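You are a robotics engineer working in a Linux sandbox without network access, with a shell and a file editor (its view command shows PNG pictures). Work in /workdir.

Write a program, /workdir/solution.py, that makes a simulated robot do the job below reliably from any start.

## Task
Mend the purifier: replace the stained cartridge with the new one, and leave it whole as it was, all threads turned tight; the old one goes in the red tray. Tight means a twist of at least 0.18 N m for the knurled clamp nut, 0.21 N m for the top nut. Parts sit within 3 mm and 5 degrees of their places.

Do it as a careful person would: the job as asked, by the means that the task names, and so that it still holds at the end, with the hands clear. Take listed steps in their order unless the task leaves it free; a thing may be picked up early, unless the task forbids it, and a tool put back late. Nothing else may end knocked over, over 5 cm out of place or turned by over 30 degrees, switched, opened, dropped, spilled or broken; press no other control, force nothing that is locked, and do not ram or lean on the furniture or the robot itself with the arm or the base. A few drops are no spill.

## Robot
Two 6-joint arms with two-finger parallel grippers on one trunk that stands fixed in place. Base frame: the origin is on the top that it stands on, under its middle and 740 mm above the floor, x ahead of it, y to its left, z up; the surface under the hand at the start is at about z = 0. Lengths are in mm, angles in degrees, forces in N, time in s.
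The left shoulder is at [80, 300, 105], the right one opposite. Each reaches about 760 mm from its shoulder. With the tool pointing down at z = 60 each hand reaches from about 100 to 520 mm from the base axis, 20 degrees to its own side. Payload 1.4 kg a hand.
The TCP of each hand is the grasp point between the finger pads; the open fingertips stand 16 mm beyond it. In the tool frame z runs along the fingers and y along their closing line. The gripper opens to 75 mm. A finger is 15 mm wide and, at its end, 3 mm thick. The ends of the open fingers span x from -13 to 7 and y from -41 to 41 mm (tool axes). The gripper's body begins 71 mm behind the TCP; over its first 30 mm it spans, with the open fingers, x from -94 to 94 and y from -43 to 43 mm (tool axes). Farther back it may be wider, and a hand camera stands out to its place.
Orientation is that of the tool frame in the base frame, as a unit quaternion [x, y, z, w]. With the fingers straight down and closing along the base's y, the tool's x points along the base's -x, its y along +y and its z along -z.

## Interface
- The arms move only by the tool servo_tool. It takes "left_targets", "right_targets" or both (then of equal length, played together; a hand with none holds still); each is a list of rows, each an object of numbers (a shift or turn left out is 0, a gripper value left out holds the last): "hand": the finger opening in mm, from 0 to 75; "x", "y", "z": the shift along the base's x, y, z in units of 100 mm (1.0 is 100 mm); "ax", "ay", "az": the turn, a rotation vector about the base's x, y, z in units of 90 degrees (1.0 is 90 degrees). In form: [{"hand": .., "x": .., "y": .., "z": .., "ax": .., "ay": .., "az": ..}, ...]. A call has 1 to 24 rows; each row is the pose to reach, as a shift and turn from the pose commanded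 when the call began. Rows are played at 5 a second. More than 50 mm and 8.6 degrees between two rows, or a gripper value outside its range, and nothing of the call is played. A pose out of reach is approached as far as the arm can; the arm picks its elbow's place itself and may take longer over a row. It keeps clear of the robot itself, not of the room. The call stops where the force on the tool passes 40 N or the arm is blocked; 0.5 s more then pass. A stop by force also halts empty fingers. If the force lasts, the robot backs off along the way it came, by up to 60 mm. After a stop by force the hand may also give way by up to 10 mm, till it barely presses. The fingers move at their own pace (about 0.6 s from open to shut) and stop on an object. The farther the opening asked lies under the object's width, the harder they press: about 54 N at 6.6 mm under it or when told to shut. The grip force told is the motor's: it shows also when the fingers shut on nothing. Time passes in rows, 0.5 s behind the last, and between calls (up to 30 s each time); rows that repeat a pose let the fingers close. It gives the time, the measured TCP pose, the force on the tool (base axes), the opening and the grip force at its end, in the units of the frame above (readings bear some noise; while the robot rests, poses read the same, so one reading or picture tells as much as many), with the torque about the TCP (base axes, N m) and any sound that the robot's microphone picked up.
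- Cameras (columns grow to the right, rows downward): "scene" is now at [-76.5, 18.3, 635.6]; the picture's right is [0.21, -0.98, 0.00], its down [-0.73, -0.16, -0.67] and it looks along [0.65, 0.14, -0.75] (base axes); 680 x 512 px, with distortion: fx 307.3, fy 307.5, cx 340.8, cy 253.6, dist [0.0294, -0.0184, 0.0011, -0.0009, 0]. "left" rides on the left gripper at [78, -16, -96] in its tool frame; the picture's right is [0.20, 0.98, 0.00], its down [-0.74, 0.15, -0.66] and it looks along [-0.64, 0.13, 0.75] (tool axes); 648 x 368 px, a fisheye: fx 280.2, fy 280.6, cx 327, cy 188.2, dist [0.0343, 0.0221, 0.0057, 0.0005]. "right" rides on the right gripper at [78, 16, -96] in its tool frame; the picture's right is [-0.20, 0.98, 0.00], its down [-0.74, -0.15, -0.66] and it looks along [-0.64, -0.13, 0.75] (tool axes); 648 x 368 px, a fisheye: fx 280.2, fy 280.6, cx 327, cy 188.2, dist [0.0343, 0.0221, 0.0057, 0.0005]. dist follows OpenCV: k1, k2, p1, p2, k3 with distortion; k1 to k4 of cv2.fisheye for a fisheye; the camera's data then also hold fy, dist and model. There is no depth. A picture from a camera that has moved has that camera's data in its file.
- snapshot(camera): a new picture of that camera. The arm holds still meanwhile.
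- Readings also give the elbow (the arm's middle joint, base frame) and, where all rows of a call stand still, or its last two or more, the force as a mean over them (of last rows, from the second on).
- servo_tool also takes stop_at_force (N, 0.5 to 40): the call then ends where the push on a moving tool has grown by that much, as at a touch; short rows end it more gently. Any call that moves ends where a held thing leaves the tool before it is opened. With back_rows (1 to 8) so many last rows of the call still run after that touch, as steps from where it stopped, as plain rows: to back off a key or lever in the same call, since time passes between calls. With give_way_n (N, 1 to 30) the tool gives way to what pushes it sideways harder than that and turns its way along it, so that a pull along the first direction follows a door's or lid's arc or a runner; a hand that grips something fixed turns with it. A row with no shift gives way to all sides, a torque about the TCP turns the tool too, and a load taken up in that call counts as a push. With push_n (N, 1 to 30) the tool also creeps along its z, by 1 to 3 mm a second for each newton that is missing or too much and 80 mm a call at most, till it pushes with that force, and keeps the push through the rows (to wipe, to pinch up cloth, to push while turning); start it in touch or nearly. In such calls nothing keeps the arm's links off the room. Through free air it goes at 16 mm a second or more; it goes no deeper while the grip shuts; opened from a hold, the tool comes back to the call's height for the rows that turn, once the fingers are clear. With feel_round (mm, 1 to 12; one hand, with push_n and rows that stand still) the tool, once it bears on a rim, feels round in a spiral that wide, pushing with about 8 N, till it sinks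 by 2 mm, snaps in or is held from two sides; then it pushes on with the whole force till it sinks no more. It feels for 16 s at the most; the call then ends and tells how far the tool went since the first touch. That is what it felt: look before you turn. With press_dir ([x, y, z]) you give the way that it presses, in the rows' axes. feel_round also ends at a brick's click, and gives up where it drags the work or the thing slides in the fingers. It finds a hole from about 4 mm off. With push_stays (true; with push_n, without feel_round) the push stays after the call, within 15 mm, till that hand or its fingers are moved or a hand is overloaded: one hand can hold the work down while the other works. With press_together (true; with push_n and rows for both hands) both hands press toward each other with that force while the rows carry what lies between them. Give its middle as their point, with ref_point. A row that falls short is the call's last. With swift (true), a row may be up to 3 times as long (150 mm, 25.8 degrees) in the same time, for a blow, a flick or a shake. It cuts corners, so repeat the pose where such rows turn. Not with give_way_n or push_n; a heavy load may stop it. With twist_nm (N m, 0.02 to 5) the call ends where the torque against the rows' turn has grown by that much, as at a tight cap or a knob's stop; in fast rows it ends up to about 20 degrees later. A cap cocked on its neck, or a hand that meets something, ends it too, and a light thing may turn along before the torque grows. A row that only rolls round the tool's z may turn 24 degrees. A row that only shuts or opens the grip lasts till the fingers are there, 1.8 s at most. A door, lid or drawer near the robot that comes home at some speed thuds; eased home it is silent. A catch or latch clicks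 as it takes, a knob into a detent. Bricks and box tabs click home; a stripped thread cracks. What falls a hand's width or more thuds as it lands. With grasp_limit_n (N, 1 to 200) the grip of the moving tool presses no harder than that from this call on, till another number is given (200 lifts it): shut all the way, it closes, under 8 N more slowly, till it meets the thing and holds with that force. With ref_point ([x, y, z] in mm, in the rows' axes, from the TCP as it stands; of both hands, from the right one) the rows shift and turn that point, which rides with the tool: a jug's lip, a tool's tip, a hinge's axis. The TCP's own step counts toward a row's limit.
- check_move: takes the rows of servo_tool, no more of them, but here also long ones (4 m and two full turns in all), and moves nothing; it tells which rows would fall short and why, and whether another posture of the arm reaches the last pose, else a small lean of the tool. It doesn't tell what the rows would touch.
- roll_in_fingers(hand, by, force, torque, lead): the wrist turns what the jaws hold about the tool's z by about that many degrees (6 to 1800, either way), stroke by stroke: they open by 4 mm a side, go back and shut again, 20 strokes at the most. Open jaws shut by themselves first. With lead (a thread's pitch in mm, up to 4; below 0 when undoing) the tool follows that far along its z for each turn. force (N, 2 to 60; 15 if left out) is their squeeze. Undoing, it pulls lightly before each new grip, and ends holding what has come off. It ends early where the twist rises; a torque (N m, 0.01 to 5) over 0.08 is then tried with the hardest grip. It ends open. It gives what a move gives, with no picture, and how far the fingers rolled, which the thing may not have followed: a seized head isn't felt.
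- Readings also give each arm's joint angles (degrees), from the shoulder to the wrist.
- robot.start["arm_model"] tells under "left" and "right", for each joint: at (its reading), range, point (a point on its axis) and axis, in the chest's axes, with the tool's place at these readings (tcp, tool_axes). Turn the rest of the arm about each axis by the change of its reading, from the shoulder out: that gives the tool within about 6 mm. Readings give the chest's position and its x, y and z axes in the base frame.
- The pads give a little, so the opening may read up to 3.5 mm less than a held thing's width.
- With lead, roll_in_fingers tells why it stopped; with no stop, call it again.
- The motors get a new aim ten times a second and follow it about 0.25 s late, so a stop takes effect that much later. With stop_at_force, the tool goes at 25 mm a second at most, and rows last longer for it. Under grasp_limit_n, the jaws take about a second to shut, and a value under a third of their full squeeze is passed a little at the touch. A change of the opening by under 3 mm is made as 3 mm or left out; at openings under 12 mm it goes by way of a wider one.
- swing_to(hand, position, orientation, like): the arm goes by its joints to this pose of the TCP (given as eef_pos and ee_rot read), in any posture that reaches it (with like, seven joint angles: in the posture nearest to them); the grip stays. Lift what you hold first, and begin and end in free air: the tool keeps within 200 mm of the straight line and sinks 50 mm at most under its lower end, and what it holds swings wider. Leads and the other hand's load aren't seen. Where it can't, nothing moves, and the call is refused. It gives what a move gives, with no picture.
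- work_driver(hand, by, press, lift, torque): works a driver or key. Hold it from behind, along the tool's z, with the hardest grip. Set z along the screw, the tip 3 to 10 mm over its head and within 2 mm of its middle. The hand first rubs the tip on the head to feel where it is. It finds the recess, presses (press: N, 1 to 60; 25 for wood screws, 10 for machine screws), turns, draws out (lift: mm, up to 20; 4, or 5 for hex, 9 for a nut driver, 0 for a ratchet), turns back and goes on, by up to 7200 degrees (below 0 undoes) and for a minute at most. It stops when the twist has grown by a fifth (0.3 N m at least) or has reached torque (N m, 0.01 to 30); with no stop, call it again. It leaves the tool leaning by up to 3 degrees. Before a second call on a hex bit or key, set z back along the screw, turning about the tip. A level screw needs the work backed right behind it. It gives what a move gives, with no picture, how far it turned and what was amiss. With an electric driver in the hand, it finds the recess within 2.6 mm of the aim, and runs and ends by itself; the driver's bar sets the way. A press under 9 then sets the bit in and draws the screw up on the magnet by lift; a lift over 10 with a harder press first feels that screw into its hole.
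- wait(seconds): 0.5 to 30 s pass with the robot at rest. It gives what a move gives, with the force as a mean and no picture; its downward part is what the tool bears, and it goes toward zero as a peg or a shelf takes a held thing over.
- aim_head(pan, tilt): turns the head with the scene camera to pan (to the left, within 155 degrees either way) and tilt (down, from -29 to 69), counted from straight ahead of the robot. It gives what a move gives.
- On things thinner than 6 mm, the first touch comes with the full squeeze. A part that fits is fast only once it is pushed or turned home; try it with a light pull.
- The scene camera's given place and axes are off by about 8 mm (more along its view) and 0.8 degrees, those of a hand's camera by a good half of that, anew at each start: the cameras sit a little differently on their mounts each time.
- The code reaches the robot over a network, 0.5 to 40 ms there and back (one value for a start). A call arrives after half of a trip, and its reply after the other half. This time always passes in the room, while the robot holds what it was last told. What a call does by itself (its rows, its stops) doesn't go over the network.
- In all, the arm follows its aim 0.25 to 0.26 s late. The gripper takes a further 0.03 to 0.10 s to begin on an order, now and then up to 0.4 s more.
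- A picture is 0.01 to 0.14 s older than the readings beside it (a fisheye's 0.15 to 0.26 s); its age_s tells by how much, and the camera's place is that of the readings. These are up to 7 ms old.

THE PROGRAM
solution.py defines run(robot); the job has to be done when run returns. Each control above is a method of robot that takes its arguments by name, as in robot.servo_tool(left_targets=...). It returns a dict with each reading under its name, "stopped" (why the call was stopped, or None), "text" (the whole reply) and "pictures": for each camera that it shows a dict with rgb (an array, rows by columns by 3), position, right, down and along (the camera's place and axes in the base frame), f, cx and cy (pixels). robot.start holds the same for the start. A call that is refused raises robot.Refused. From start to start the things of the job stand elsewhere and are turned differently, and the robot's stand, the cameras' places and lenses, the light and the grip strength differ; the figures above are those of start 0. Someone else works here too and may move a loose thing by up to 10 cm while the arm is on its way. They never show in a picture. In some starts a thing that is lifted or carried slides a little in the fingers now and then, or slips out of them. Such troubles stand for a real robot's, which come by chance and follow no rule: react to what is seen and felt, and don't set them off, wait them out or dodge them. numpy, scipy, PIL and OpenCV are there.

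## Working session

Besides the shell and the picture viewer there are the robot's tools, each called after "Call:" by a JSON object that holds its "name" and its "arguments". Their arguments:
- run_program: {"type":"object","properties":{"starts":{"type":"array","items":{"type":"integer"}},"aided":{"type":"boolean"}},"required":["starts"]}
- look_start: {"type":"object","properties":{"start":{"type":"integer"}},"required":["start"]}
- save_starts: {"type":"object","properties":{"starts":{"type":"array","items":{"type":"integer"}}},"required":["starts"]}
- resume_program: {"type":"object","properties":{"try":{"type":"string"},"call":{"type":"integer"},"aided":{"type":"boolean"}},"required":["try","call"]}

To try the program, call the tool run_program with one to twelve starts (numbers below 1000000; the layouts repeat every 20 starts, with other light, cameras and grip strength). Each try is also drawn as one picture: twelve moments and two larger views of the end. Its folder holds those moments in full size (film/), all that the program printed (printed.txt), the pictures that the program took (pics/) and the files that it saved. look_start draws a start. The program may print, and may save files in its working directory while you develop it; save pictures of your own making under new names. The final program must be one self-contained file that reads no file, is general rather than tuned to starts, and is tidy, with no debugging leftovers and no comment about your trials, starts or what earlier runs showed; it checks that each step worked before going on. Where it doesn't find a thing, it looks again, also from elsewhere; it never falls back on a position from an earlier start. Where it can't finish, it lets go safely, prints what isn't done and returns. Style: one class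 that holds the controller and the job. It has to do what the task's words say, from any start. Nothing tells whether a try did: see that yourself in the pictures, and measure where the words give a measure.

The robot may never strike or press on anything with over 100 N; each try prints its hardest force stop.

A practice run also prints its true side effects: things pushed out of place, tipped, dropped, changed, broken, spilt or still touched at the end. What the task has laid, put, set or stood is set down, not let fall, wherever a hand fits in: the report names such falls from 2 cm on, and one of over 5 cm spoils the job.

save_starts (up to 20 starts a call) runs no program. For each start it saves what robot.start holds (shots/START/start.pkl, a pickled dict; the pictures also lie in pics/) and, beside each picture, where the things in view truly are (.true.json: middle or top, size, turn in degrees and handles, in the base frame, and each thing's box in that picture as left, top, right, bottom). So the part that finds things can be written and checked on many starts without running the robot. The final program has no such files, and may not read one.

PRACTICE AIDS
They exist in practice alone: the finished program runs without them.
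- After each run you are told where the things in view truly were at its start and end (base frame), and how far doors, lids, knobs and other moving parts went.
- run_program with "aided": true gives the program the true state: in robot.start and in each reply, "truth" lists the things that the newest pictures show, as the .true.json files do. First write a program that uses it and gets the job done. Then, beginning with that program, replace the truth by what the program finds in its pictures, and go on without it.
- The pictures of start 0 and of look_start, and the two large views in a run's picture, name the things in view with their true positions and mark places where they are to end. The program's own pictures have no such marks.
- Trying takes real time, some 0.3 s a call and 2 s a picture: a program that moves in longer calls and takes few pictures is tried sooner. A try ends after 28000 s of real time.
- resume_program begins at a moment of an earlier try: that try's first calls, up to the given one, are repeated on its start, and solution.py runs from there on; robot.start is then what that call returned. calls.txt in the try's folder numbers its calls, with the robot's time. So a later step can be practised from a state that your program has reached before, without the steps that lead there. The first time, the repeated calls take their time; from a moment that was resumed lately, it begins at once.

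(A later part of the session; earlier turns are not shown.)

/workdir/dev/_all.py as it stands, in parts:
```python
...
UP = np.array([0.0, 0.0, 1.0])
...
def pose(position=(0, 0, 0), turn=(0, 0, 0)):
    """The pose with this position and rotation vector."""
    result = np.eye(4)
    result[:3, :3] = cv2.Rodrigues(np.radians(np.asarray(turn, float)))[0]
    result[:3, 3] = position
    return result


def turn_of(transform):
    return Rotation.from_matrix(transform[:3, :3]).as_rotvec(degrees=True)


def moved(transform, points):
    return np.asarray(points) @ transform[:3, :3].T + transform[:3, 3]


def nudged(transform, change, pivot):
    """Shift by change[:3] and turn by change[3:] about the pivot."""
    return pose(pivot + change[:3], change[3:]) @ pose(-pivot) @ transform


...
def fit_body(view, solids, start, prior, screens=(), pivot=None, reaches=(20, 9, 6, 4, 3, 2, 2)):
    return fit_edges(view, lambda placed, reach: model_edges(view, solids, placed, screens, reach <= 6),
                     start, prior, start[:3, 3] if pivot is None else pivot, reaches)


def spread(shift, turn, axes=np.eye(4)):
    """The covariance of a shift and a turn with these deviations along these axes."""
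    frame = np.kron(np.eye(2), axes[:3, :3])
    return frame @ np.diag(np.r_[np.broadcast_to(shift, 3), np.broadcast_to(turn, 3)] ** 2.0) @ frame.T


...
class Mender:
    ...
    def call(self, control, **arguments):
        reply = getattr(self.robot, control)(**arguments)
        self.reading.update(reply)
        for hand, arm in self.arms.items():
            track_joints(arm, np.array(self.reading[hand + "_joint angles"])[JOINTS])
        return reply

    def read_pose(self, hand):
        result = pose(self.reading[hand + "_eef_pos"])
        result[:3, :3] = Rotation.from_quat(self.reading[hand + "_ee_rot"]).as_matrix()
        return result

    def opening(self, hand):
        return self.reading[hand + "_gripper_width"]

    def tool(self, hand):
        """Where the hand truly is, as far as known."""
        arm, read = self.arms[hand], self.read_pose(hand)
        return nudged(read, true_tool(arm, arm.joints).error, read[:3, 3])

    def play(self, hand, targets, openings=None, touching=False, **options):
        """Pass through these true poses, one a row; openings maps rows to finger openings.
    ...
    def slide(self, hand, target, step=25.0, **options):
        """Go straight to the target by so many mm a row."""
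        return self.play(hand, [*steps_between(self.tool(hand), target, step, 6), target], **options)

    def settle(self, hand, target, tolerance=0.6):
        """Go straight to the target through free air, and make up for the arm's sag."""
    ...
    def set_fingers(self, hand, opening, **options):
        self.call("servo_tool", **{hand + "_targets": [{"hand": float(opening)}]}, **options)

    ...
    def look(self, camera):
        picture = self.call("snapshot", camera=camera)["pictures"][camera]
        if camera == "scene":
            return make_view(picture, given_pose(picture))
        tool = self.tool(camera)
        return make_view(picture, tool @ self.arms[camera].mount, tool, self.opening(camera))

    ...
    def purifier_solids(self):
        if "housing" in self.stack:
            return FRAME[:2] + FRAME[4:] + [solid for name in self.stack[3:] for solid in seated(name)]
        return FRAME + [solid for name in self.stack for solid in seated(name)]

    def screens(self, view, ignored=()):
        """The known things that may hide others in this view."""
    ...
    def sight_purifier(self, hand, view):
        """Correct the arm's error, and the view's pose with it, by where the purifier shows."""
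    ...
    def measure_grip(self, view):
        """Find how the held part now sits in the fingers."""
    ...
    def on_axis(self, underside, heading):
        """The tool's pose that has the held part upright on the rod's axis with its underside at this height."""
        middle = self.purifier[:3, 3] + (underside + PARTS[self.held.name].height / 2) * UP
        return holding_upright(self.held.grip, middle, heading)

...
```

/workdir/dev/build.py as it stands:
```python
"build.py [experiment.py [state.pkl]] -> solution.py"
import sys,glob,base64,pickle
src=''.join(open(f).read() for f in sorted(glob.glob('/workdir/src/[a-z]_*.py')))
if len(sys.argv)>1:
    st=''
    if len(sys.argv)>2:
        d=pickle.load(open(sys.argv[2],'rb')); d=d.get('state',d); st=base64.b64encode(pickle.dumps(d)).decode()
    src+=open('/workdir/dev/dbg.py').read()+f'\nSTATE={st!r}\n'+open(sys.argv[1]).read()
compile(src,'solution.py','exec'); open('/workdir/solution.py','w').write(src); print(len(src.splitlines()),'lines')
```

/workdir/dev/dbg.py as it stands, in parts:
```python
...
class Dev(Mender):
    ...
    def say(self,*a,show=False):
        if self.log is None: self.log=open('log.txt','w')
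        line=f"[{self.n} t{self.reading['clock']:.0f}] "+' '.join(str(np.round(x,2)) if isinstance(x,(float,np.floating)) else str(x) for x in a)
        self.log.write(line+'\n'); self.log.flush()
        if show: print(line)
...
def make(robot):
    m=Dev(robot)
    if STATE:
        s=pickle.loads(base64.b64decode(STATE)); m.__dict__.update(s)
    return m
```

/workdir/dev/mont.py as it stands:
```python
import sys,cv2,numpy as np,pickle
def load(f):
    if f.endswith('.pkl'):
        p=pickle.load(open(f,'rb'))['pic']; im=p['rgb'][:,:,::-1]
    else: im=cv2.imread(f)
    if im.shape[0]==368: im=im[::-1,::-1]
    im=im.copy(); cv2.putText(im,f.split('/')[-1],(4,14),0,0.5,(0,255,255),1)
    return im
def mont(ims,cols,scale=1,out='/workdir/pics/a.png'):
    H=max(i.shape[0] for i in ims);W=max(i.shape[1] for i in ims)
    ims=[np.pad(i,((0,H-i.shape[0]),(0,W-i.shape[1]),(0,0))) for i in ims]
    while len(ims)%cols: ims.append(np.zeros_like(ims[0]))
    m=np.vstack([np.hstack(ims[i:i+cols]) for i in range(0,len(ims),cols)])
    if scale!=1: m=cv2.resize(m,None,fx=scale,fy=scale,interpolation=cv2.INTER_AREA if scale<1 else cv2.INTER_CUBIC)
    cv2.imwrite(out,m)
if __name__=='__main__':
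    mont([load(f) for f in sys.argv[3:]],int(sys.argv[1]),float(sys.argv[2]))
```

Call:
{"name": "resume_program", "arguments": {"try": "012_start1", "call": 230}}

```text
start 1: the program ran to its end; ended at 598 s after 91 calls; force stops 0; side effects: wf cartridge is still touched; picture: runs/013_start1/film.png
truly, at the start (base frame, mm): purifier foot middle [242.0, -68.0, 72.0], turned -122.0 degrees; new cartridge middle [276.0, 286.0, 19.0], turned -169.0 degrees; purifier housing middle [248.0, -58.0, 79.0], turned -122.0 degrees; top nut middle [248.0, -58.0, 143.0], turned -122.0 degrees; scrap top [245.0, -307.0, 4.0], turned -64.0 degrees; purifier leaflet middle [542.0, 209.0, 133.0], turned -87.0 degrees; red tray middle [245.0, -307.0, 15.0], turned -64.0 degrees; spare board middle [260.0, 190.0, 10.0], turned -90.0 degrees
truly, at the end (base frame, mm): purifier foot middle [243.0, -71.0, 72.0], turned -120.0 degrees; new cartridge middle [251.0, -62.0, 67.0], turned -28.0 degrees; pressure disc middle [368.0, -422.0, 6.0], turned 165.0 degrees; purifier housing middle [271.0, -502.0, 55.0], turned 143.0 degrees; knurled clamp nut middle [426.0, -302.0, 7.0], turned -130.0 degrees; top nut middle [386.0, -182.0, 9.0], turned -55.0 degrees; stained cartridge middle [244.0, -308.0, 39.0], turned 143.0 degrees; scrap top [245.0, -307.0, 4.0], turned -64.0 degrees; red tray middle [245.0, -307.0, 15.0], turned -64.0 degrees; spare board middle [260.0, 190.0, 10.0], turned -90.0 degrees; purifier leaflet middle [542.0, 209.0, 133.0], turned -87.0 degrees
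feel 1 start [-1.3  2.9 35.4] hd -62.1 F [1.1, -2.5, -1.6] T [0.0, 0.02, -0.02] w 40.6
[('stopped', None), ('clock', 426.8), ('the left tool went since the first touch', [0.6, -0.3, -1.6]), ('pictures', {})]
[242 t427]    end 18s [ 1.7 -0.  23.1] hd -61.7 F [1.3, -1.0, 8.1] T [0.03, -0.03, -0.07] w 40.3
[247 t432] feel 2 start [-2.3  3.2 29.7] hd -62.3 F [2.6, -3.7, -3.4] T [-0.05, 0.05, -0.02] w 40.3
[('stopped', None), ('clock', 449.9), ('the left tool went since the first touch', [-0.1, -0.3, -0.7]), ('pictures', {})]
[248 t450]    end 18s [-0.3  1.3 24. ] hd -62.5 F [2.4, -4.3, 6.7] T [0.11, 0.09, 0.02] w 40.3
[253 t455] feel 3 start [-1.1  3.9 29. ] hd -62.3 F [1.8, -5.1, -3.1] T [-0.04, 0.03, 0.03] w 40.0
[('stopped', None), ('clock', 472.7), ('the left tool went since the first touch', [-0.2, -0.4, -0.7]), ('pictures', {})]
[254 t473]    end 18s [ 1.1  1.9 23.9] hd -62.9 F [2.6, -4.3, 8.7] T [0.07, 0.14, 0.07] w 40.0
[259 t478] circle 0 start [-0.6  3.8 32.3] hd -62.5 F [3.1, -7.2, -3.8] T [0.09, 0.05, -0.01] w 40.0
[264 t490]    end 12s [-0.4  3.9 32.4] hd -62.5 F [3.2, -8.1, 0.3] T [0.05, -0.02, 0.04] w 39.7
[269 t494] circle 1 start [-1.   3.3 37.6] hd -62.3 F [0.8, -2.8, 1.7] T [-0.03, -0.05, -0.01] w 39.7
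[274 t506]    end 12s [-0.5  2.8 37.4] hd -62.2 F [0.4, -2.5, 3.6] T [0.0, -0.08, 0.05] w 39.7
[279 t510] circle 2 start [-1.8  2.  32.7] hd -62.4 F [1.2, -1.9, 0.3] T [-0.04, 0.05, 0.02] w 39.7
[282 t516]    end 6s [-0.6  1.9 27.9] hd -62.1 F [0.6, -2.5, -0.3] T [-0.15, -0.05, 0.03] w 39.7
[287 t521] circle 3 start [-1.1  2.1 34. ] hd -62.6 F [0.4, -1.4, -0.6] T [-0.04, -0.03, 0.03] w 39.7
[292 t533]    end 12s [ 0.2  1.7 31. ] hd -62.1 F [0.6, -1.5, 1.7] T [0.0, 0.01, 0.03] w 39.7
[297 t537] peck 0 start [-0.2  3.3 33.8] hd -62.7 F [-0.4, 0.3, -1.7] T [-0.01, -0.01, -0.02] w 39.7
[298 t542]    end 5s [-0.2  1.6 29.6] hd -62.7 F [-0.4, -1.3, 0.0] T [0.03, 0.04, 0.01] w 39.7
[303 t547] peck 1 start [-0.6  0.9 34.9] hd -62.2 F [0.1, 0.7, -0.7] T [0.0, -0.01, 0.01] w 39.7
[306 t563]    end 16s [ 0.3  1.4 28.8] hd -62.3 F [-0.7, 0.6, -0.4] T [0.02, 0.02, 0.01] w 39.7
[311 t567] peck 2 start [-0.9 -0.7 34.4] hd -62.1 F [0.1, 0.8, -1.0] T [0.0, 0.02, 0.0] w 39.7
[313 t578]    end 11s [-1.1  0.1 29.1] hd -62.2 F [-0.5, 0.1, -1.1] T [0.04, 0.02, 0.03] w 39.7
[318 t582] peck 3 start [ 0.1 -0.9 33.8] hd -62.2 F [-0.6, 0.6, -0.6] T [0.01, 0.02, -0.01] w 39.7
[321 t598]    end 16s [ 1.3 -0.7 32.4] hd -62.4 F [-0.6, -1.0, 1.1] T [0.07, 0.06, 0.01] w 39.7
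```

```bash
cd /workdir/runs; cut -c1-200 013_start1/log.txt; head -c 1500 013_start1/printed.txt; cat 013_start1/calls.txt | head -3;  cat 013_start1/calls.txt | tail -3
```

```text
[232 t382]   grip new cartridge True [-0.  0.  0.] [ 0.   0.  -0.1] s0.90 n183 w 41.0
[232 t382]   sight left True [ 0.1  0.2 -0.2] [ 0.  -0.1 -0.1] s0.94 n219
[235 t385] feel 0 start [ 0.4  0.6 34.3] hd -62.3 F [-0.2, -0.5, -1.3] T [0.0, 0.03, -0.04] w 41.0
[236 t403]   ! servo_tool None {'the left tool went since the first touch': [-0.4, -0.2, -0.8]}
[236 t403]    end 18s [ 0.  -3.6 23.2] hd -62.2 F [0.9, -0.5, 8.2] T [-0.02, 0.06, 0.07] w 41.0
[238 t406]   grip new cartridge True [ 0.1 -0.1  0.5] [ 0.4  0.  -0.1] s0.90 n179 w 40.6
[238 t406]   sight left True [0.7 0.7 0.2] [-0.3 -0.  -0.2] s0.95 n248
[241 t409] feel 1 start [-1.3  2.9 35.4] hd -62.1 F [1.1, -2.5, -1.6] T [0.0, 0.02, -0.02] w 40.6
[242 t427]   ! servo_tool None {'the left tool went since the first touch': [0.6, -0.3, -1.6]}
[242 t427]    end 18s [ 1.7 -0.  23.1] hd -61.7 F [1.3, -1.0, 8.1] T [0.03, -0.03, -0.07] w 40.3
[244 t429]   grip new cartridge True [-0.5 -0.2  0.9] [ 0.3  0.5 -0.1] s0.87 n172 w 40.3
[244 t429]   sight left True [ 0.2 -1.7  0.8] [-0.7 -0.  -0.4] s0.95 n248
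[247 t432] feel 2 start [-2.3  3.2 29.7] hd -62.3 F [2.6, -3.7, -3.4] T [-0.05, 0.05, -0.02] w 40.3
[248 t450]   ! servo_tool None {'the left tool went since the first touch': [-0.1, -0.3, -0.7]}
[248 t450]    end 18s [-0.3  1.3 24. ] hd -62.5 F [2.4, -4.3, 6.7] T [0.11, 0.09, 0.02] w 40.3
[250 t452]   grip new cartridge True [ 0.2 -0.   0.2] [ 0.1 -0.6 -0.1] s0.88 n176 w 40.0
[250 t452]   sight left True [ 0.2 -0.5  0.1] [-0.4 -0.  -0.2] s0.95 n249
[253 t455] feel 3 start [-1.1  3.9 29. ] hd -62.3 F [1.8, -5.1, -3.1] T [-0.04, 0.03, 0.03] w 40.0
[254 t473]   ! servo_tool None {'the left tool went since the first touch': [-0.2, -0.4, -0.7]}
[254 t473]    end 18s [ 1.1  1.9 23.9] hd -62.9 F [2.6, -4.3, 8.7] T [0.07, 0.14, 0.07] w 40.0
[256 t474]   grip new cartridge True [-0.6 -0.1  0.3] [0.2 0.2 0.1] s0.90 n186 w 40.0
[256 t474]   sight left True [-0.9 -1.5  0.1] [-0.3  0.  -0.4] s0.95 n246
[259 t478] circle 0 start [-0.6  3.8 32.3] hd -62.5 F [3.1, -7.2, -3.8] T [0.09, 0.05, -0.01] w 40.0
[260 t478]    r0 [-0.6  3.4 31.8] hd -62.5 F [2.4, -8.3, -1.1] T [0.09, -0.01, -0.02] w 40.0
[261 t482]    r1 [-0.5  3.4 32.1] hd -62.3 F [1.0, -4.9, -3.1] T [0.04, 0.01, -0.01] w 39.7
[262 t484]    r1.8 [-0.4  3.6 32.2] hd -62.4 F [1.4, -6.3, -1.9] T [0.08, -0.03, 0.0] w 39.7
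[263 t487]    r2.6 [-0.4  3.7 32.3] hd -62.5 F [1.9, -6.4, -1.7] T [0.13, 0.04, 0.0] w 39.7
[264 t490]    r3.4 [-0.4  3.9 32.4] hd -62.5 F [3.2, -8.1, 0.3] T [0.05, -0.02, 0.04] w 39.7
[264 t490]    end 12s [-0.4  3.9 32.4] hd -62.5 F [3.2, -8.1, 0.3] T [0.05, -0.02, 0.04] w 39.7
[266 t491]   grip new cartridge True [ 0.8 -0.2 -0. ] [ 0.3 -2.1 -0. ] s0.91 n184 w 39.7
[266 t491]   sight left True [-0.2 -0.2 -0.7] [ 0.  -0.1 -0.2] s0.94 n226
[269 t494] circle 1 start [-1.   3.3 37.6] hd -62.3 F [0.8, -2.8, 1.7] T [-0.03, -0.05, -0.01] w 39.7
[270 t495]    r0 [-1.5  2.2 37.5] hd -62.4 F [0.6, -0.5, 3.5] T [0.01, -0.04, -0.02] w 39.7
[271 t498]    r1 [-0.9  2.7 37.6] hd -62.3 F [0.7, -3.2, 4.2] T [0.0, -0.03, 0.09] w 39.7
[272 t500]    r1.8 [-0.9  2.8 37.6] hd -62.3 F [0.0, -2.5, 3.8] T [-0.04, -0.07, 0.03] w 39.7
[273 t503]    r2.6 [-0.5  2.8 37.3] hd -62.4 F [0.2, -2.4, 3.7] T [-0.04, -0.03, 0.05] w 39.7
[274 t506]    r3.4 [-0.5  2.8 37.4] hd -62.2 F [0.4, -2.5, 3.6] T [0.0, -0.08, 0.05] w 39.7
[274 t506]    end 12s [-0.5  2.8 37.4] hd -62.2 F [0.4, -2.5, 3.6] T [0.0, -0.08, 0.05] w 39.7
[276 t507]   grip new cartridge True [ 0.  0. -0.] [ 0.  -0.1 -0. ] s0.92 n186 w 39.7
[276 t507]   sight left True [1.2 0.7 0.4] [-0.1 -0.2 -0.1] s0.94 n220
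[279 t510] circle 2 start [-1.8  2.  32.7] hd -62.4 F [1.2, -1.9, 0.3] T [-0.04, 0.05, 0.02] w 39.7
[280 t511]    r0 [-1.3  1.1 31.5] hd -62.3 F [1.3, -4.3, 2.4] T [-0.11, -0.02, 0.0] w 39.7
[281 t514]    r1 [-1.4  1.2 31. ] hd -62.1 F [0.3, -0.7, 0.1] T [-0.07, -0.05, 0.01] w 39.7
[282 t516]    r1.8 [-0.6  1.9 27.9] hd -62.1 F [0.6, -2.5, -0.3] T [-0.15, -0.05, 0.03] w 39.7
[282 t516]    end 6s [-0.6  1.9 27.9] hd -62.1 F [0.6, -2.5, -0.3] T [-0.15, -0.05, 0.03] w 39.7
[284 t518]   grip new cartridge True [ 0.5 -0.1 -0.1] [ 0.2 -1.1 -0.1] s0.90 n181 w 39.7
[284 t518]   sight left True [-0.6  0.6 -0.7] [ 0.3 -0.1 -0.1] s0.95 n237
[287 t521] circle 3 start [-1.1  2.1 34. ] hd -62.6 F [0.4, -1.4, -0.6] T [-0.04, -0.03, 0.03] w 39.7
[288 t522]    r0 [-1.4  2.1 32.2] hd -62.5 F [0.5, -1.7, 0.4] T [-0.04, -0.02, 0.01] w 39.7
[289 t524]    r1 [-1.   2.2 32.1] hd -62.3 F [0.3, 0.1, -0.2] T [-0.01, -0.02, 0.02] w 39.7
[290 t527]    r1.8 [-0.6  2.5 32. ] hd -62.1 F [-0.3, -0.6, -0.5] T [-0.03, 0.0, 0.02] w 39.7
[291 t530]    r2.6 [-0.1  1.6 31.1] hd -62.1 F [-1.0, 0.1, -1.3] T [-0.08, -0.05, 0.02] w 39.7
[292 t533]    r3.4 [ 0.2  1.7 31. ] hd -62.1 F [0.6, -1.5, 1.7] T [0.0, 0.01, 0.03] w 39.7
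[292 t533]    end 12s [ 0.2  1.7 31. ] hd -62.1 F [0.6, -1.5, 1.7] T [0.0, 0.01, 0.03] w 39.7
[294 t534]   grip new cartridge True [ 0. -0.  0.] [ 0.  -0.3 -0. ] s0.92 n184 w 39.7
[294 t534]   sight left True [-0.1  1.2 -0.4] [ 0.2  0.  -0.1] s0.95 n230
[297 t537] peck 0 start [-0.2  3.3 33.8] hd -62.7 F [-0.4, 0.3, -1.7] T [-0.01, -0.01, -0.02] w 39.7
[298 t542]    r0.8 [-0.2  1.6 29.6] hd -62.7 F [-0.4, -1.3, 0.0] T [0.03, 0.04, 0.01] w 39.7
[298 t542]    end 5s [-0.2  1.6 29.6] hd -62.7 F [-0.4, -1.3, 0.0] T [0.03, 0.04, 0.01] w 39.7
[300 t544]   grip new cartridge True [ 0.  0. -0.] [-0. -0. -0.] s0.91 n183 w 39.7
[300 t544]   sight left True [0.1 0.2 0. ] [ 0.2 -0.1 -0.1] s0.94 n227
[303 t547] peck 1 start [-0.6  0.9 34.9] hd -62.2 F [0.1, 0.7, -0.7] T [0.0, -0.01, 0.01] w 39.7
[304 t552]    r0.8 [-0.3  0.3 31.1] hd -62.3 F [-0.5, -0.3, 0.8] T [0.04, 0.02, -0.02] w 39.7
[305 t557]    r1.5 [ 0.2  0.4 31.2] hd -62.2 F [0.1, -0.4, -0.8] T [-0.02, 0.03, 0.04] w 39.7
[306 t563]    r2.2 [ 0.3  1.4 28.8] hd -62.3 F [-0.7, 0.6, -0.4] T [0.02, 0.02, 0.01] w 39.7
[306 t563]    end 16s [ 0.3  1.4 28.8] hd -62.3 F [-0.7, 0.6, -0.4] T [0.02, 0.02, 0.01] w 39.7
[308 t564]   grip new cartridge True [-0.1  0.   0. ] [-0.1  0.   0. ] s0.89 n179 w 39.7
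[308 t564]   sight left True [ 0.1  0.4 -0.1] [ 0.   0.1 -0.1] s0.93 n224
[311 t567] peck 2 start [-0.9 -0.7 34.4] hd -62.1 F [0.1, 0.8, -1.0] T [0.0, 0.02, 0.0] w 39.7
[312 t573]    r0.8 [-0.2 -0.6 32.4] hd -61.9 F [1.8, -3.2, 3.1] T [0.07, 0.01, 0.02] w 39.7
[313 t578]    r1.5 [-1.1  0.1 29.1] hd -62.2 F [-0.5, 0.1, -1.1] T [0.04, 0.02, 0.03] w 39.7
[313 t578]    end 11s [-1.1  0.1 29.1] hd -62.2 F [-0.5, 0.1, -1.1] T [0.04, 0.02, 0.03] w 39.7
[315 t579]   grip new cartridge True [-0.  0. -0.] [-0.   0.1 -0. ] s0.91 n182 w 39.7
[315 t579]   sight left True [-0.3 -0.2 -0.1] [ 0.1 -0.1 -0. ] s0.95 n232
[318 t582] peck 3 start [ 0.1 -0.9 33.8] hd -62.2 F [-0.6, 0.6, -0.6] T [0.01, 0.02, -0.01] w 39.7
[319 t588]    r0.8 [ 0.4 -0.6 32.1] hd -62.2 F [-0.5, 0.5, -0.2] T [0.04, 0.02, -0.03] w 39.7
[320 t593]    r1.5 [ 0.8 -0.7 32.1] hd -62.4 F [0.3, -0.3, 0.7] T [0.05, 0.01, -0.03] w 39.7
[321 t598]    r2.2 [ 1.3 -0.7 32.4] hd -62.4 F [-0.6, -1.0, 1.1] T [0.07, 0.06, 0.01] w 39.7
[321 t598]    end 16s [ 1.3 -0.7 32.4] hd -62.4 F [-0.6, -1.0, 1.1] T [0.07, 0.06, 0.01] w 39.7
[235 t385] feel 0 start [ 0.4  0.6 34.3] hd -62.3 F [-0.2, -0.5, -1.3] T [0.0, 0.03, -0.04] w 41.0
clock: 403.2
left_eef_pos: [245.5, -50.1, 85.3]
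left_ee_rot: [0.465, 0.855, -0.15, 0.176]
left_ft_force: [0.9, -0.5, 8.2]
left_mean force: [-0.54, 1.55, 7.48]
left_ft_torque: [-0.02, 0.06, 0.07]
left_gripper_width: 41.0
left_grip_force: 29.7
left_joint angles: [60.0, 13.2, 0.0, 100.3, 40.1, 86.0, 3.8]
left_elbow: [100.1, 231.1, 361.9]
right_eef_pos: [275.4, -339.7, 199.8]
right_ee_rot: [0.074, 0.9
[236 t403]    end 18s [ 0.  -3.6 23.2] hd -62.2 F [0.9, -0.5, 8.2] T [-0.02, 0.06, 0.07] w 41.0
[241 t409] feel 1 start [-1.3  2.9 35.4] hd -62.1 F [1.1, -2.5, -1.6] T [0.0, 0.02, -0.02] w 40.6
[('stopped', None), ('clock', 426.8), ('the left tool went since the first touch', [0.6, -0.3, -1.6]), ('pictures', {})]
[242 t427]    end 18s [ 1.7 -0.  23.1] hd -61.7 F [1.3, -1.0, 8.1] T [0.03, -0.03, -0.07] w 40.3
[247 t432] feel 2 start [-2.3  3.2 29.7] hd -62.3 F [2.6, -3.7, -3.4] T [-0.05, 0.05, -0.02] w 40.3
[('stopped', None), ('clock', 449.9), ('the left tool went since the first touch', [-0.1, -0.3, -0.7]), ('pictures', {})]
[248 t450]    end 18s [-0.3  1.3 24. ] hd -62.5 F [2.4, -4.3, 6.7] T [0.11, 0.09, 0.02] w 40.3
[253 t455] feel 3 start [-1.1  3.9 29. ] hd -62.3 F [1.8, -5.1, -3.1] T [-0.04, 0.03, 0.03] w 40.0
[('stopped', None), ('clock', 472.7), ('the left tool went since the first touch', [-0.2, -0.4, -0.7]), ('pictures', {})]
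[254 t473]    end 18s [ 1.1  1.9 23.9] hd -62.9 F 1 1.1 s aim_head
2 2.4 s servo_tool
3 3.8 s servo_tool
319 587.5 s servo_tool
320 592.9 s servo_tool
321 598.2 s servo_tool
```

```bash
cd /workdir/dev; cat > r3.py <<'E'
import traceback
def run(robot):
    m=make(robot); hand=m.held.hand; heading=-62.3; gate=31.8; R=pose(turn=[0,0,heading])[:3,:3]
    def shifted(z,d): return pose(R@[d[0],d[1],0])@m.on_axis(z,heading)
    def bottom(): return (moved(m.tool(hand)@m.held.grip,[0,0,-35])-m.purifier[:3,3])@R
    m.set_fingers(hand,0,grasp_limit_n=200); out=[]
    for k in range(70):
        if k%3==0:
            m.slide(hand,m.on_axis(36,heading),5,touching=True)
            v=m.look(hand); m.measure_grip(v); m.sight_purifier(hand,v)
        off=0.2*np.sqrt(k)*np.array([np.cos(k*2.4),np.sin(k*2.4)])
        m.play(hand,[shifted(gate+6,off+[0,2]),shifted(gate+6,off+[0,2]),shifted(gate+6,off),shifted(gate+3,off),shifted(gate+1.2,off)],touching=True)
        a=bottom(); A=m.aims[hand]; Rd=m.read_pose(hand); f0=m.reading[hand+'_ft_force']
        m.aims[hand]=nudged(A,0.6*np.r_[Rd[:3,3]-A[:3,3],turn_of(Rd@inv(A))],A[:3,3])
        m.play(hand,[shifted(gate-1.5,off),shifted(gate-3.5,off)],touching=True)
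        b=bottom(); out.append((off,a,b))
        m.say('peck',k,off,a,b,'IN' if b[2]<gate-1.5 else '',f0,m.reading[hand+'_ft_force'],m.opening(hand))
    pickle.dump(out,open('pecks.pkl','wb'))
E
python build.py r3.py ../runs/012_start1/v230.pkl
```

```text
1463 lines
```

Call:
{"name": "resume_program", "arguments": {"try": "012_start1", "call": 230}}

```text
start 1: the program ran to its end; ended at 583 s after 189 calls; force stops 0; side effects: wf cartridge is still touched; picture: runs/014_start1/film.png
truly, at the start (base frame, mm): purifier foot middle [242.0, -68.0, 72.0], turned -122.0 degrees; new cartridge middle [276.0, 286.0, 19.0], turned -169.0 degrees; purifier housing middle [248.0, -58.0, 79.0], turned -122.0 degrees; top nut middle [248.0, -58.0, 143.0], turned -122.0 degrees; scrap top [245.0, -307.0, 4.0], turned -64.0 degrees; purifier leaflet middle [542.0, 209.0, 133.0], turned -87.0 degrees; red tray middle [245.0, -307.0, 15.0], turned -64.0 degrees; spare board middle [260.0, 190.0, 10.0], turned -90.0 degrees
truly, at the end (base frame, mm): purifier foot middle [243.0, -72.0, 72.0], turned -120.0 degrees; new cartridge middle [251.0, -62.0, 67.0], turned -21.0 degrees; pressure disc middle [368.0, -422.0, 6.0], turned 165.0 degrees; purifier housing middle [271.0, -502.0, 55.0], turned 143.0 degrees; knurled clamp nut middle [426.0, -302.0, 7.0], turned -130.0 degrees; top nut middle [386.0, -182.0, 9.0], turned -55.0 degrees; stained cartridge middle [244.0, -308.0, 39.0], turned 143.0 degrees; scrap top [245.0, -307.0, 4.0], turned -64.0 degrees; red tray middle [245.0, -307.0, 15.0], turned -64.0 degrees; spare board middle [260.0, 190.0, 10.0], turned -90.0 degrees; purifier leaflet middle [542.0, 209.0, 133.0],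 turned -87.0 degrees
```

```bash
cd /workdir/runs; grep peck 014_start1/log.txt | cut -c1-150; grep -v peck 014_start1/log.txt | cut -c1-120 | head -24
```

```text
[235 t385] peck 0 [0. 0.] [ 0.6  0.2 32.3] [ 0.5 -0.2 31.9]  [0.8, -0.6, -1.2] [-1.8, 2.5, -1.4] 40.6
[237 t388] peck 1 [-0.1  0.1] [-0.1  0.4 34.8] [-0.7  0.3 30.7]  [-0.4, -0.3, -0.8] [0.8, -0.9, -0.3] 40.6
[239 t390] peck 2 [ 0.  -0.3] [ 0.  -0.5 33.6] [ 0.9 -0.6 32.2]  [0.4, -1.5, -1.1] [0.6, -1.7, 1.9] 40.6
[243 t394] peck 3 [0.2 0.3] [ 0.1 -0.1 35.1] [-1.3 -0.1 28.6] IN [0.0, -0.5, -0.8] [0.1, 0.2, -1.3] 40.6
[245 t396] peck 4 [-0.4 -0.1] [ 0.3 -0.1 32.9] [ 0.1 -0.4 31.7]  [0.3, 0.6, -1.0] [0.6, -0.3, 1.3] 40.6
[247 t399] peck 5 [ 0.4 -0.2] [ 0.4 -0.3 33.8] [ 0.7  0.6 32. ]  [0.6, 0.1, -0.5] [2.1, -2.1, 2.2] 40.6
[251 t402] peck 6 [-0.1  0.5] [ 0.   0.6 32.6] [-0.9 -0.1 28.8] IN [1.7, -2.7, 0.8] [0.7, 0.2, 0.5] 40.6
[253 t405] peck 7 [-0.2 -0.5] [ 0.5 -0.4 33.2] [-1.2 -0.2 27.9] IN [0.7, 0.2, -1.1] [-0.2, 0.4, -0.4] 40.6
[255 t407] peck 8 [0.5 0.2] [-0.6 -0.3 32.2] [-0.5 -0.3 29.2] IN [0.5, -0.4, -1.0] [0.0, -1.3, -0.8] 40.6
[259 t411] peck 9 [-0.6  0.2] [-1.4  0.3 30.8] [-1.3 -0.6 27.2] IN [0.6, -0.7, -1.1] [-0.2, -0.3, -0.6] 40.6
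[261 t414] peck 10 [ 0.3 -0.6] [-0.  -0.4 32.5] [ 0.6 -0.5 31.6]  [0.6, -0.5, -0.1] [1.8, -2.4, 2.7] 40.6
[263 t416] peck 11 [0.2 0.6] [ 0.1 -0.1 33.8] [ 0.1  0.9 31.4]  [1.5, -0.3, -0.2] [-1.2, 1.7, -1.3] 40.6
[267 t420] peck 12 [-0.6 -0.3] [-0.1  0.6 32.3] [-0.1  0.4 32. ]  [2.0, -1.9, 0.3] [1.2, -1.0, 2.2] 40.6
[269 t422] peck 13 [ 0.7 -0.2] [ 0.6  0.1 34.9] [ 0.9 -0.4 32. ]  [-0.4, 0.1, -1.3] [1.1, -0.2, 1.0] 40.6
[271 t425] peck 14 [-0.4  0.6] [ 0.2  0.6 32.9] [ 0.3  0.1 31.7]  [-0.8, 0.3, 0.0] [-0.2, 0.2, 2.9] 40.6
[275 t428] peck 15 [-0.1 -0.8] [ 0.2 -0.4 33.8] [-1.2 -0.7 27.2] IN [-0.3, 0.1, -0.4] [0.1, -1.2, -0.1] 40.6
[277 t431] peck 16 [0.6 0.5] [ 0.8 -0.  33.6] [ 0.4  0.7 32. ]  [1.9, -2.8, -0.2] [1.2, 0.9, 2.8] 40.6
[279 t433] peck 17 [-0.8  0. ] [-1.3 -0.7 30.4] [-1.   1.  27.8] IN [-1.6, 2.6, -2.4] [1.2, -1.0, 0.3] 40.6
[283 t437] peck 18 [ 0.6 -0.6] [ 0.3 -0.3 33.6] [ 0.5 -0.4 32.2]  [-1.0, -0.1, -0.6] [0.3, -1.3, 1.2] 40.6
[285 t440] peck 19 [-0.   0.9] [-0.8  0.9 33.1] [-0.5  1.3 32.5]  [-0.1, -0.1, -0.3] [0.6, -0.8, 1.5] 40.6
[287 t442] peck 20 [-0.6 -0.7] [-0.2  0.1 34. ] [ 0.2 -0.6 32.1]  [0.0, -0.5, -0.9] [0.9, -0.5, 3.3] 40.6
[291 t446] peck 21 [0.9 0.1] [ 0.1  0.3 33.4] [ 0.5 -0.3 32.1]  [0.7, 0.0, -0.4] [2.5, -2.6, 2.6] 40.6
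[293 t448] peck 22 [-0.8  0.5] [-0.4  0.5 32.3] [ 0.1  0.5 32.2]  [1.2, -0.4, -0.2] [0.5, -0.7, 3.4] 40.6
[295 t451] peck 23 [ 0.2 -0.9] [ 0.7 -0.6 33.7] [ 0.7 -0.6 31.8]  [0.0, -0.5, -0.5] [0.2, 1.1, 0.6] 40.6
[299 t454] peck 24 [0.5 0.9] [-0.2  0.9 32.4] [ 0.5  0.3 32.1]  [-0.7, 1.8, -2.2] [0.7, -0.6, 3.1] 40.6
[301 t457] peck 25 [-1.  -0.3] [ 0.2 -0.7 32.7] [ 0.5 -0.3 32. ]  [0.9, -1.3, -1.0] [0.4, -1.7, 3.5] 40.6
[303 t459] peck 26 [ 0.9 -0.4] [ 0.7 -0.7 33.2] [ 0.9 -0.4 31.9]  [0.2, 0.0, -0.5] [0.2, -1.2, 2.4] 40.6
[307 t463] peck 27 [-0.4  1. ] [ 0.1  0.7 32.2] [ 0.2 -0.1 31.8]  [0.8, -1.3, 0.1] [0.7, 0.9, 1.2] 40.6
[309 t465] peck 28 [-0.4 -1. ] [-0.2 -0.8 33.9] [-1.3 -1.2 28.7] IN [1.0, -2.8, 0.5] [0.0, 0.6, -0.6] 40.6
[311 t468] peck 29 [1.  0.5] [ 0.5 -0.3 32.9] [ 1.2  0.6 31.9]  [0.9, -0.9, -0.2] [1.0, -0.8, 1.1] 40.6
[315 t471] peck 30 [-1.1  0.3] [-0.9  0.  31.1] [-2.1 -0.4 28.6] IN [0.6, 0.0, -1.0] [-1.3, 4.3, -2.0] 40.6
[317 t474] peck 31 [ 0.6 -0.9] [ 0.6 -0.6 35.2] [ 0.4 -1.2 31.7]  [1.2, -0.5, -0.8] [0.6, -0.1, 1.5] 40.6
[319 t476] peck 32 [0.2 1.1] [-0.1  1.5 33.6] [-0.3  1.4 31.5]  [0.2, -0.6, -0.8] [0.5, -1.4, 3.6] 40.6
[323 t480] peck 33 [-0.9 -0.7] [-1.5  0.1 31. ] [-1.3 -0.1 27.4] IN [-0.2, 0.9, -1.2] [1.2, -2.2, 0.4] 40.6
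[325 t482] peck 34 [ 1.2 -0.1] [ 0.8 -0.5 34. ] [ 0.9 -0.9 31.9]  [0.5, -0.2, -0.9] [-0.4, -0.7, 1.5] 40.6
[327 t485] peck 35 [-0.8  0.9] [-0.9  0.8 32.2] [-1.4  0.6 27.1] IN [0.3, -1.8, -0.7] [0.3, 0.4, -1.0] 40.6
[331 t489] peck 36 [ 0.  -1.2] [ 0.5 -1.3 33.2] [ 0.6 -1.4 31.8]  [0.8, -1.7, -0.1] [-0.3, -0.4, 1.0] 40.6
[333 t491] peck 37 [0.8 0.9] [ 0.8  1.  34.5] [ 0.9 -0.5 31.9]  [-0.5, 0.7, 0.5] [1.5, -2.6, 3.1] 40.6
[335 t494] peck 38 [-1.2 -0.1] [-0.5 -0.3 31.8] [-1.2 -0.5 27.8] IN [0.5, -1.2, 0.1] [-0.4, 0.0, -1.0] 40.6
[339 t497] peck 39 [ 1.  -0.8] [ 0.6 -1.  33.9] [ 0.7 -0.7 31.9]  [-0.5, 0.4, -0.7] [0.1, -0.3, 2.3] 40.6
[341 t500] peck 40 [-0.2  1.2] [-0.2  0.7 32.4] [ 0.4  1.4 32.1]  [0.8, -1.3, -0.7] [0.3, -0.7, 1.4] 40.6
[343 t502] peck 41 [-0.7 -1.1] [-0.6 -0.5 32.8] [ 0.3 -0.4 32.1]  [0.6, -0.4, 0.7] [-0.2, -0.5, 1.4] 40.6
[347 t506] peck 42 [1.2 0.3] [ 0.7  0.2 33.1] [ 0.7 -0.2 32.2]  [-0.2, -1.4, -0.9] [2.2, -2.7, 2.7] 40.6
[349 t508] peck 43 [-1.2  0.6] [ 0.5  0.1 32.2] [ 0.4  1.2 32.3]  [1.5, -2.2, 1.3] [0.7, -1.5, 2.7] 40.6
[351 t511] peck 44 [ 0.5 -1.2] [ 0.6 -1.  35. ] [ 0.7 -0.8 32. ]  [1.1, 0.1, -0.4] [0.2, 0.2, 1.7] 40.6
[355 t514] peck 45 [0.5 1.2] [ 0.1  1.  33.3] [ 0.2  1.  31.7]  [0.1, -1.8, 0.0] [0.9, -1.6, 3.0] 40.6
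[357 t517] peck 46 [-1.2 -0.6] [-1.3  0.8 31. ] [-1.8 -0.7 28.1] IN [1.8, -2.4, 1.3] [0.5, -0.4, -0.4] 40.6
[359 t519] peck 47 [ 1.3 -0.4] [ 0.3 -0.7 34. ] [ 1.  -1.  31.9]  [0.4, 0.2, -1.7] [0.8, 0.5, 2.1] 40.6
[363 t523] peck 48 [-0.7  1.2] [-0.   0.5 31.9] [-0.1  1.1 31.8]  [0.5, -1.2, -0.2] [0.7, -1.1, 1.6] 40.6
[365 t525] peck 49 [-0.3 -1.4] [-0.2 -1.2 34.7] [-0.3 -0.9 31.8]  [2.0, -0.7, 1.0] [0.9, -0.5, 2.2] 40.6
[367 t528] peck 50 [1.2 0.8] [-0.1  0.6 32.8] [ 0.1  1.  31.5]  [-2.0, 0.8, -1.2] [0.7, 0.0, 4.5] 40.6
[371 t531] peck 51 [-1.4  0.2] [-0.1  0.8 32.1] [ 0.3  0.9 32.5]  [0.5, -0.7, 0.5] [1.3, -1.6, 2.7] 40.6
[373 t534] peck 52 [ 0.9 -1.1] [ 0.6 -1.3 34.5] [ 0.8 -0.1 31.9]  [-0.9, 0.4, 0.0] [-1.5, 2.6, -0.4] 40.6
[375 t536] peck 53 [0.1 1.5] [ 0.1  1.2 33.2] [ 0.7  1.6 32. ]  [0.2, 0.7, -0.4] [-0.4, -1.1, 2.3] 40.6
[379 t540] peck 54 [-1. -1.] [-0.9 -0.7 32.9] [-1.1 -0.3 28.5] IN [0.3, -0.5, 0.6] [1.4, -1.7, -0.3] 40.6
[381 t542] peck 55 [1.5 0.1] [ 0.8  0.  32.5] [ 1.  -0.2 32.1]  [0.5, -1.7, 0.4] [0.4, -0.7, 2.9] 40.6
[383 t545] peck 56 [-1.2  1. ] [-1.4  1.5 30.9] [-1.   0.1 28.7] IN [2.5, -2.8, -0.3] [0.1, -0.2, -0.7] 40.6
[387 t549] peck 57 [ 0.2 -1.5] [-0.1 -2.1 32.4] [ 0.1 -2.1 32.2]  [0.9, -0.7, -1.6] [0.6, -0.6, 0.8] 40.6
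[389 t551] peck 58 [0.9 1.3] [-0.1  0.5 34.2] [ 0.7  0.9 31.9]  [-0.1, 0.4, -1.0] [0.3, -0.3, 3.2] 40.6
[391 t554] peck 59 [-1.5 -0.3] [-1.1 -0.1 30.6] [-0.9  0.4 28.4] IN [0.8, -2.1, -0.5] [-0.2, -0.7, -0.7] 40.6
[395 t557] peck 60 [ 1.3 -0.8] [ 0.9 -1.3 35.3] [ 0.7 -0.4 31.9]  [0.2, 0.9, -0.6] [-0.6, 0.5, 2.9] 40.6
[397 t560] peck 61 [-0.5  1.5] [-0.3  1.6 32.1] [-0.1  1.6 31.9]  [0.1, -0.3, -1.4] [0.3, -0.1, 1.3] 40.6
[399 t562] peck 62 [-0.7 -1.4] [ 0.5 -1.3 32. ] [ 0.5 -1.3 31.7]  [1.0, -0.2, -0.1] [-0.3, -0.3, 0.8] 40.6
[403 t566] peck 63 [1.5 0.6] [ 0.4  0.  35.3] [ 0.7 -0.3 32. ]  [-0.9, -0.2, -0.7] [0.3, -0.5, 2.8] 40.6
[405 t568] peck 64 [-1.5  0.5] [-2.   0.3 30.8] [-1.5 -0.2 28.6] IN [0.5, -2.3, -0.8] [0.3, -0.6, -1.1] 40.6
[407 t571] peck 65 [ 0.8 -1.4] [ 0.4 -0.7 35.6] [ 0.5 -1.2 31.8]  [0.9, -0.2, -0.4] [-1.0, 3.5, 0.5] 40.6
[411 t574] peck 66 [0.4 1.6] [ 0.2  0.9 32.6] [ 0.1  1.  32. ]  [-0.9, 2.1, -1.8] [-0.1, 0.5, 1.6] 40.6
[413 t577] peck 67 [-1.4 -0.9] [ 0.4 -0.1 32.1] [ 0.4 -0.3 32. ]  [0.3, -0.4, 0.3] [1.2, -0.5, 1.9] 40.6
[415 t579] peck 68 [ 1.6 -0.3] [ 0.5 -0.6 34.5] [ 0.7 -0.3 31.9]  [-0.4, -0.8, -0.3] [-0.8, -0.1, 1.8] 40.6
[419 t583] peck 69 [-1.   1.3] [-0.4  2.2 31.8] [-0.2  1.8 31.9]  [1.5, -1.3, 2.2] [1.2, -2.4, 3.3] 40.6
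[233 t382]   grip new cartridge True [ 0.  0. -0.] [ 0.   0.1 -0. ] s0.89 n176 w 40.6
[233 t382]   sight left True [ 0.3  0.2 -0.2] [-0. -0. -0.] s0.92 n221
[241 t391]   grip new cartridge True [-0.2 -0.   0.1] [ 0.1  0.1 -0. ] s0.89 n177 w 40.6
[241 t391]   sight left True [-0.8  0.2 -0.3] [ 0.  -0.  -0.1] s0.91 n222
[249 t400]   grip new cartridge True [-0.1  0.1  0.1] [-0.2  0.3  0.1] s0.90 n179 w 40.6
[249 t400]   sight left True [0.8 0.4 0. ] [-0.  -0.  -0.1] s0.94 n226
[257 t408]   grip new cartridge True [-0.1  0.   0. ] [ 0.   0.2 -0. ] s0.91 n182 w 40.6
[257 t408]   sight left True [-1.4 -0.2 -0.6] [ 0.1 -0.1 -0.2] s0.93 n228
[265 t417]   grip new cartridge True [-0. -0. -0.] [-0.1  0.2 -0. ] s0.90 n179 w 40.6
[265 t417]   sight left True [1.5 0.7 0.3] [-0.1  0.  -0.1] s0.93 n222
[273 t426]   grip new cartridge True [-0.1  0.   0.1] [ 0.1  0.2 -0. ] s0.90 n180 w 40.6
[273 t426]   sight left True [0.  0.3 0. ] [-0.1  0.1 -0. ] s0.92 n221
[281 t434]   grip new cartridge True [-0.1 -0.   0. ] [-0.   0.1 -0. ] s0.92 n183 w 40.6
[281 t434]   sight left True [-1.1 -0.4  0.1] [ 0.  -0.1 -0.2] s0.93 n224
[289 t443]   grip new cartridge True [-0.2 -0.1  0.1] [-0.1  0.2 -0. ] s0.92 n183 w 40.6
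[289 t443]   sight left True [ 0.8  0.6 -0.3] [-0. -0. -0.] s0.93 n224
[297 t452]   grip new cartridge True [-0.1  0.   0.1] [ 0.1  0.1 -0. ] s0.94 n187 w 40.6
[297 t452]   sight left True [0.1 0.1 0. ] [ 0.  -0.1 -0. ] s0.93 n223
[305 t460]   grip new cartridge True [ 0.  0. -0.] [ 0.1  0.2 -0. ] s0.94 n187 w 40.6
[305 t460]   sight left True [ 0.3  0.2 -0.2] [-0.1  0.  -0. ] s0.93 n228
[313 t469]   grip new cartridge True [-0.1 -0.   0.1] [ 0.   0.2 -0. ] s0.91 n182 w 40.6
[313 t469]   sight left True [-0.6 -0.1 -0.2] [ 0.1 -0.  -0.1] s0.92 n225
[321 t477]   grip new cartridge True [-0.1 -0.   0.1] [-0.1  0.1  0. ] s0.92 n184 w 40.6
[321 t477]   sight left True [ 0.9  0.6 -0. ] [-0.   0.1 -0.1] s0.93 n223
```

```bash
cd /workdir/dev; cat > r3.py <<'E'
import traceback,copy
def run(robot):
    m=make(robot); hand=m.held.hand; heading=-62.3; R=pose(turn=[0,0,heading])[:3,:3]
    def shifted(z,d): return pose(R@np.array(d,float))@m.on_axis(z,heading)
    m.slide(hand,m.on_axis(160,heading),12,touching=True)
    for _ in range(2):
        v=m.look(hand); m.measure_grip(v); m.sight_purifier(hand,v); m.settle(hand,m.on_axis(160,heading))
    arm=m.arms[hand]
    def probe():
        v=m.look(hand); f=fit_body(v,m.purifier_solids(),m.purifier,spread(2,.5),m.screens(v,['stack']),v.tool[:3,3],(8,5,3,2,2))
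        return (moved(m.tool(hand)@m.held.grip,[0,0,-35])-m.purifier[:3,3]-160*UP)@R, -f.change[:3]@R, -f.change[3:]@R
    for d in [(0,0,8),(0,0,-8),(8,0,0),(-8,0,0),(0,8,0),(0,-8,0)]*2:
        m.play(hand,[shifted(160,d)]*3+[shifted(160,(0,0,0))]*2,touching=True)
        a=probe(); q=m.reading[hand+'_joint angles']; m.call('wait',seconds=1.0); b=probe()
        m.say(d,*a,'|',*b,q,show=True)
E
python build.py r3.py ../runs/012_start1/v230.pkl
```

```text
1460 lines
```

Call:
{"name": "resume_program", "arguments": {"try": "012_start1", "call": 230}}

```text
start 1: the program ran to its end; ended at 429 s after 55 calls; force stops 0; side effects: wf cartridge is still touched; picture: runs/015_start1/film.png
truly, at the start (base frame, mm): purifier foot middle [242.0, -68.0, 72.0], turned -122.0 degrees; new cartridge middle [276.0, 286.0, 19.0], turned -169.0 degrees; purifier housing middle [248.0, -58.0, 79.0], turned -122.0 degrees; top nut middle [248.0, -58.0, 143.0], turned -122.0 degrees; scrap top [245.0, -307.0, 4.0], turned -64.0 degrees; purifier leaflet middle [542.0, 209.0, 133.0], turned -87.0 degrees; red tray middle [245.0, -307.0, 15.0], turned -64.0 degrees; spare board middle [260.0, 190.0, 10.0], turned -90.0 degrees
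truly, at the end (base frame, mm): purifier foot middle [243.0, -72.0, 72.0], turned -120.0 degrees; new cartridge middle [247.0, -62.0, 195.0], turned -20.0 degrees; pressure disc middle [368.0, -422.0, 6.0], turned 165.0 degrees; purifier housing middle [271.0, -502.0, 55.0], turned 143.0 degrees; knurled clamp nut middle [426.0, -302.0, 7.0], turned -130.0 degrees; top nut middle [386.0, -182.0, 9.0], turned -55.0 degrees; stained cartridge middle [244.0, -308.0, 39.0], turned 143.0 degrees; scrap top [245.0, -307.0, 4.0], turned -64.0 degrees; red tray middle [245.0, -307.0, 15.0], turned -64.0 degrees; spare board middle [260.0, 190.0, 10.0], turned -90.0 degrees; purifier leaflet middle [542.0, 209.0, 133.0], turned -87.0 degrees
[241 t391] (0, 0, 8) [-0.6  0.6 -2.1] [ 0.1 -1.   0.1] [ 0.1  0.1 -0.2] | [-0.6  0.3 -1.8] [ 0.  -0.5 -0.1] [ 0.1  0.  -0.2] [59.6, 25.0, 0.0, 51.1, 84.6, 86.1, 3.3]
[245 t395] (0, 0, -8) [-0.2  0.2  2.9] [ 0.3 -0.3  0.1] [-0.  -0.  -0.2] | [-0.2  0.2  2.9] [ 0.4 -0.4  0.2] [ 0.   0.  -0.3] [59.6, 24.2, 0.0, 51.3, 84.2, 86.2, 3.2]
[249 t398] (8, 0, 0) [ 0.1  0.5 -1.9] [ 0.2 -0.8 -0.1] [ 0.1  0.  -0.1] | [ 0.1  0.5 -1.9] [ 0.3 -0.7  0. ] [ 0.1  0.1 -0.2] [59.6, 25.1, 0.0, 50.8, 84.6, 86.2, 3.2]
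[253 t401] (-8, 0, 0) [-0.4  0.1  1.5] [ 0.1 -0.3  0.3] [ 0.1  0.1 -0.2] | [-0.4  0.1  1.5] [ 0.2 -0.2  0.4] [ 0.1  0.1 -0.2] [59.7, 24.1, 0.0, 51.7, 84.0, 86.2, 3.3]
[257 t405] (0, 8, 0) [-0.2  1.   1.2] [0.2 0.6 0.2] [ 0.2  0.  -0.2] | [-0.2  1.1  1.3] [0.1 0.5 0.3] [ 0.2  0.  -0.2] [59.5, 24.7, 0.0, 50.8, 84.6, 86.0, 3.1]
[261 t408] (0, -8, 0) [ 0.1 -0.4  0.8] [ 0.2 -1.2  0.2] [ 0.1  0.1 -0.3] | [ 0.1 -0.4  0.8] [ 0.1 -0.9  0.1] [ 0.1  0.  -0.3] [59.8, 24.6, 0.0, 50.9, 84.5, 86.1, 3.3]
[265 t412] (0, 0, 8) [ 0.2  0.3 -1.7] [ 0. -1.  0.] [ 0.1  0.1 -0.3] | [ 0.2  0.3 -1.7] [-0.  -1.2  0.1] [ 0.1  0.1 -0.3] [59.7, 25.1, 0.0, 50.8, 84.6, 86.1, 3.3]
[269 t415] (0, 0, -8) [-0.4  0.4  3. ] [ 0.2 -0.3  0.2] [ 0.1  0.  -0.3] | [-0.4  0.4  2.9] [ 0.2 -0.4  0.3] [ 0.1  0.  -0.3] [59.6, 24.1, 0.0, 51.3, 84.2, 86.1, 3.3]
[273 t419] (8, 0, 0) [-0.   0.6 -1.3] [ 0.4 -0.6 -0.1] [ 0.1  0.  -0.2] | [-0.   0.6 -1.3] [ 0.4 -0.7 -0.1] [ 0.1  0.  -0.3] [59.6, 25.1, 0.0, 50.7, 84.6, 86.1, 3.2]
[277 t422] (-8, 0, 0) [-0.5  0.7  2.4] [-0.  -0.5 -0.1] [-0.   0.1 -0.3] | [-0.1  0.7  2.1] [ 0.3 -0.5  0.3] [-0.   0.  -0.3] [59.6, 24.3, 0.0, 51.1, 84.4, 86.1, 3.2]
[281 t426] (0, 8, 0) [0.  1.3 0.9] [ 0.4  0.7 -0.1] [ 0.1  0.  -0.2] | [0.  1.3 0.9] [0.4 0.5 0.1] [ 0.1  0.  -0.1] [59.4, 24.6, 0.0, 51.0, 84.4, 85.9, 3.1]
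[285 t429] (0, -8, 0) [-0.1 -0.7  0.9] [ 0.2 -1.   0. ] [ 0.1  0.  -0.3] | [-0.2 -0.7  0.9] [ 0.2 -0.8  0.1] [ 0.1  0.  -0.3] [59.8, 24.6, 0.0, 51.0, 84.4, 86.1, 3.4]
```

```bash
cd /workdir/runs; grep -n "!" 012_start*/log.txt | cut -c1-250; grep -A4 "before shut new" 012_start4/log.txt | cut -c1-200; tail -4 012_start4/calls.txt; cd ../dev; python - <<'E'
from T import *
d=pickle.load(open('/workdir/runs/012_start4/v195.pkl','rb')); print(d['reading']['left_eef_pos'],d['reading']['left_gripper_width'],d['reading']['left_grip_force'])
E
python mont.py 2 1 ../runs/012_start4/v191.pkl ../runs/012_start4/v195.pkl
```

```text
012_start4/log.txt:139:[194 t330]   ! servo_tool stopped in row 5 (left hand): the held thing left the tool; the commanded pose is now the measured one {}
[192 t326]   before shut new cartridge [-39.3 196.7  65.3] hd -25.6 F [1.5, -1.3, 0.8] T [0.04, 0.02, 0.03] w 64.1
[193 t328]   shut [-39.  196.4   9. ] hd -25.8 F [0.6, -0.2, -0.9] T [0.01, 0.02, 0.01] w 40.6
[194 t330]   ! servo_tool stopped in row 5 (left hand): the held thing left the tool; the commanded pose is now the measured one {}
[195 t330] ution.py", line 1365, in put_on
    self.pick_up(name, place)
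192 326.0 s servo_tool
193 327.8 s servo_tool
194 329.5 s servo_tool
195 329.5 s snapshot
[323.7, 162.2, 113.6] 9.5 0.0
```

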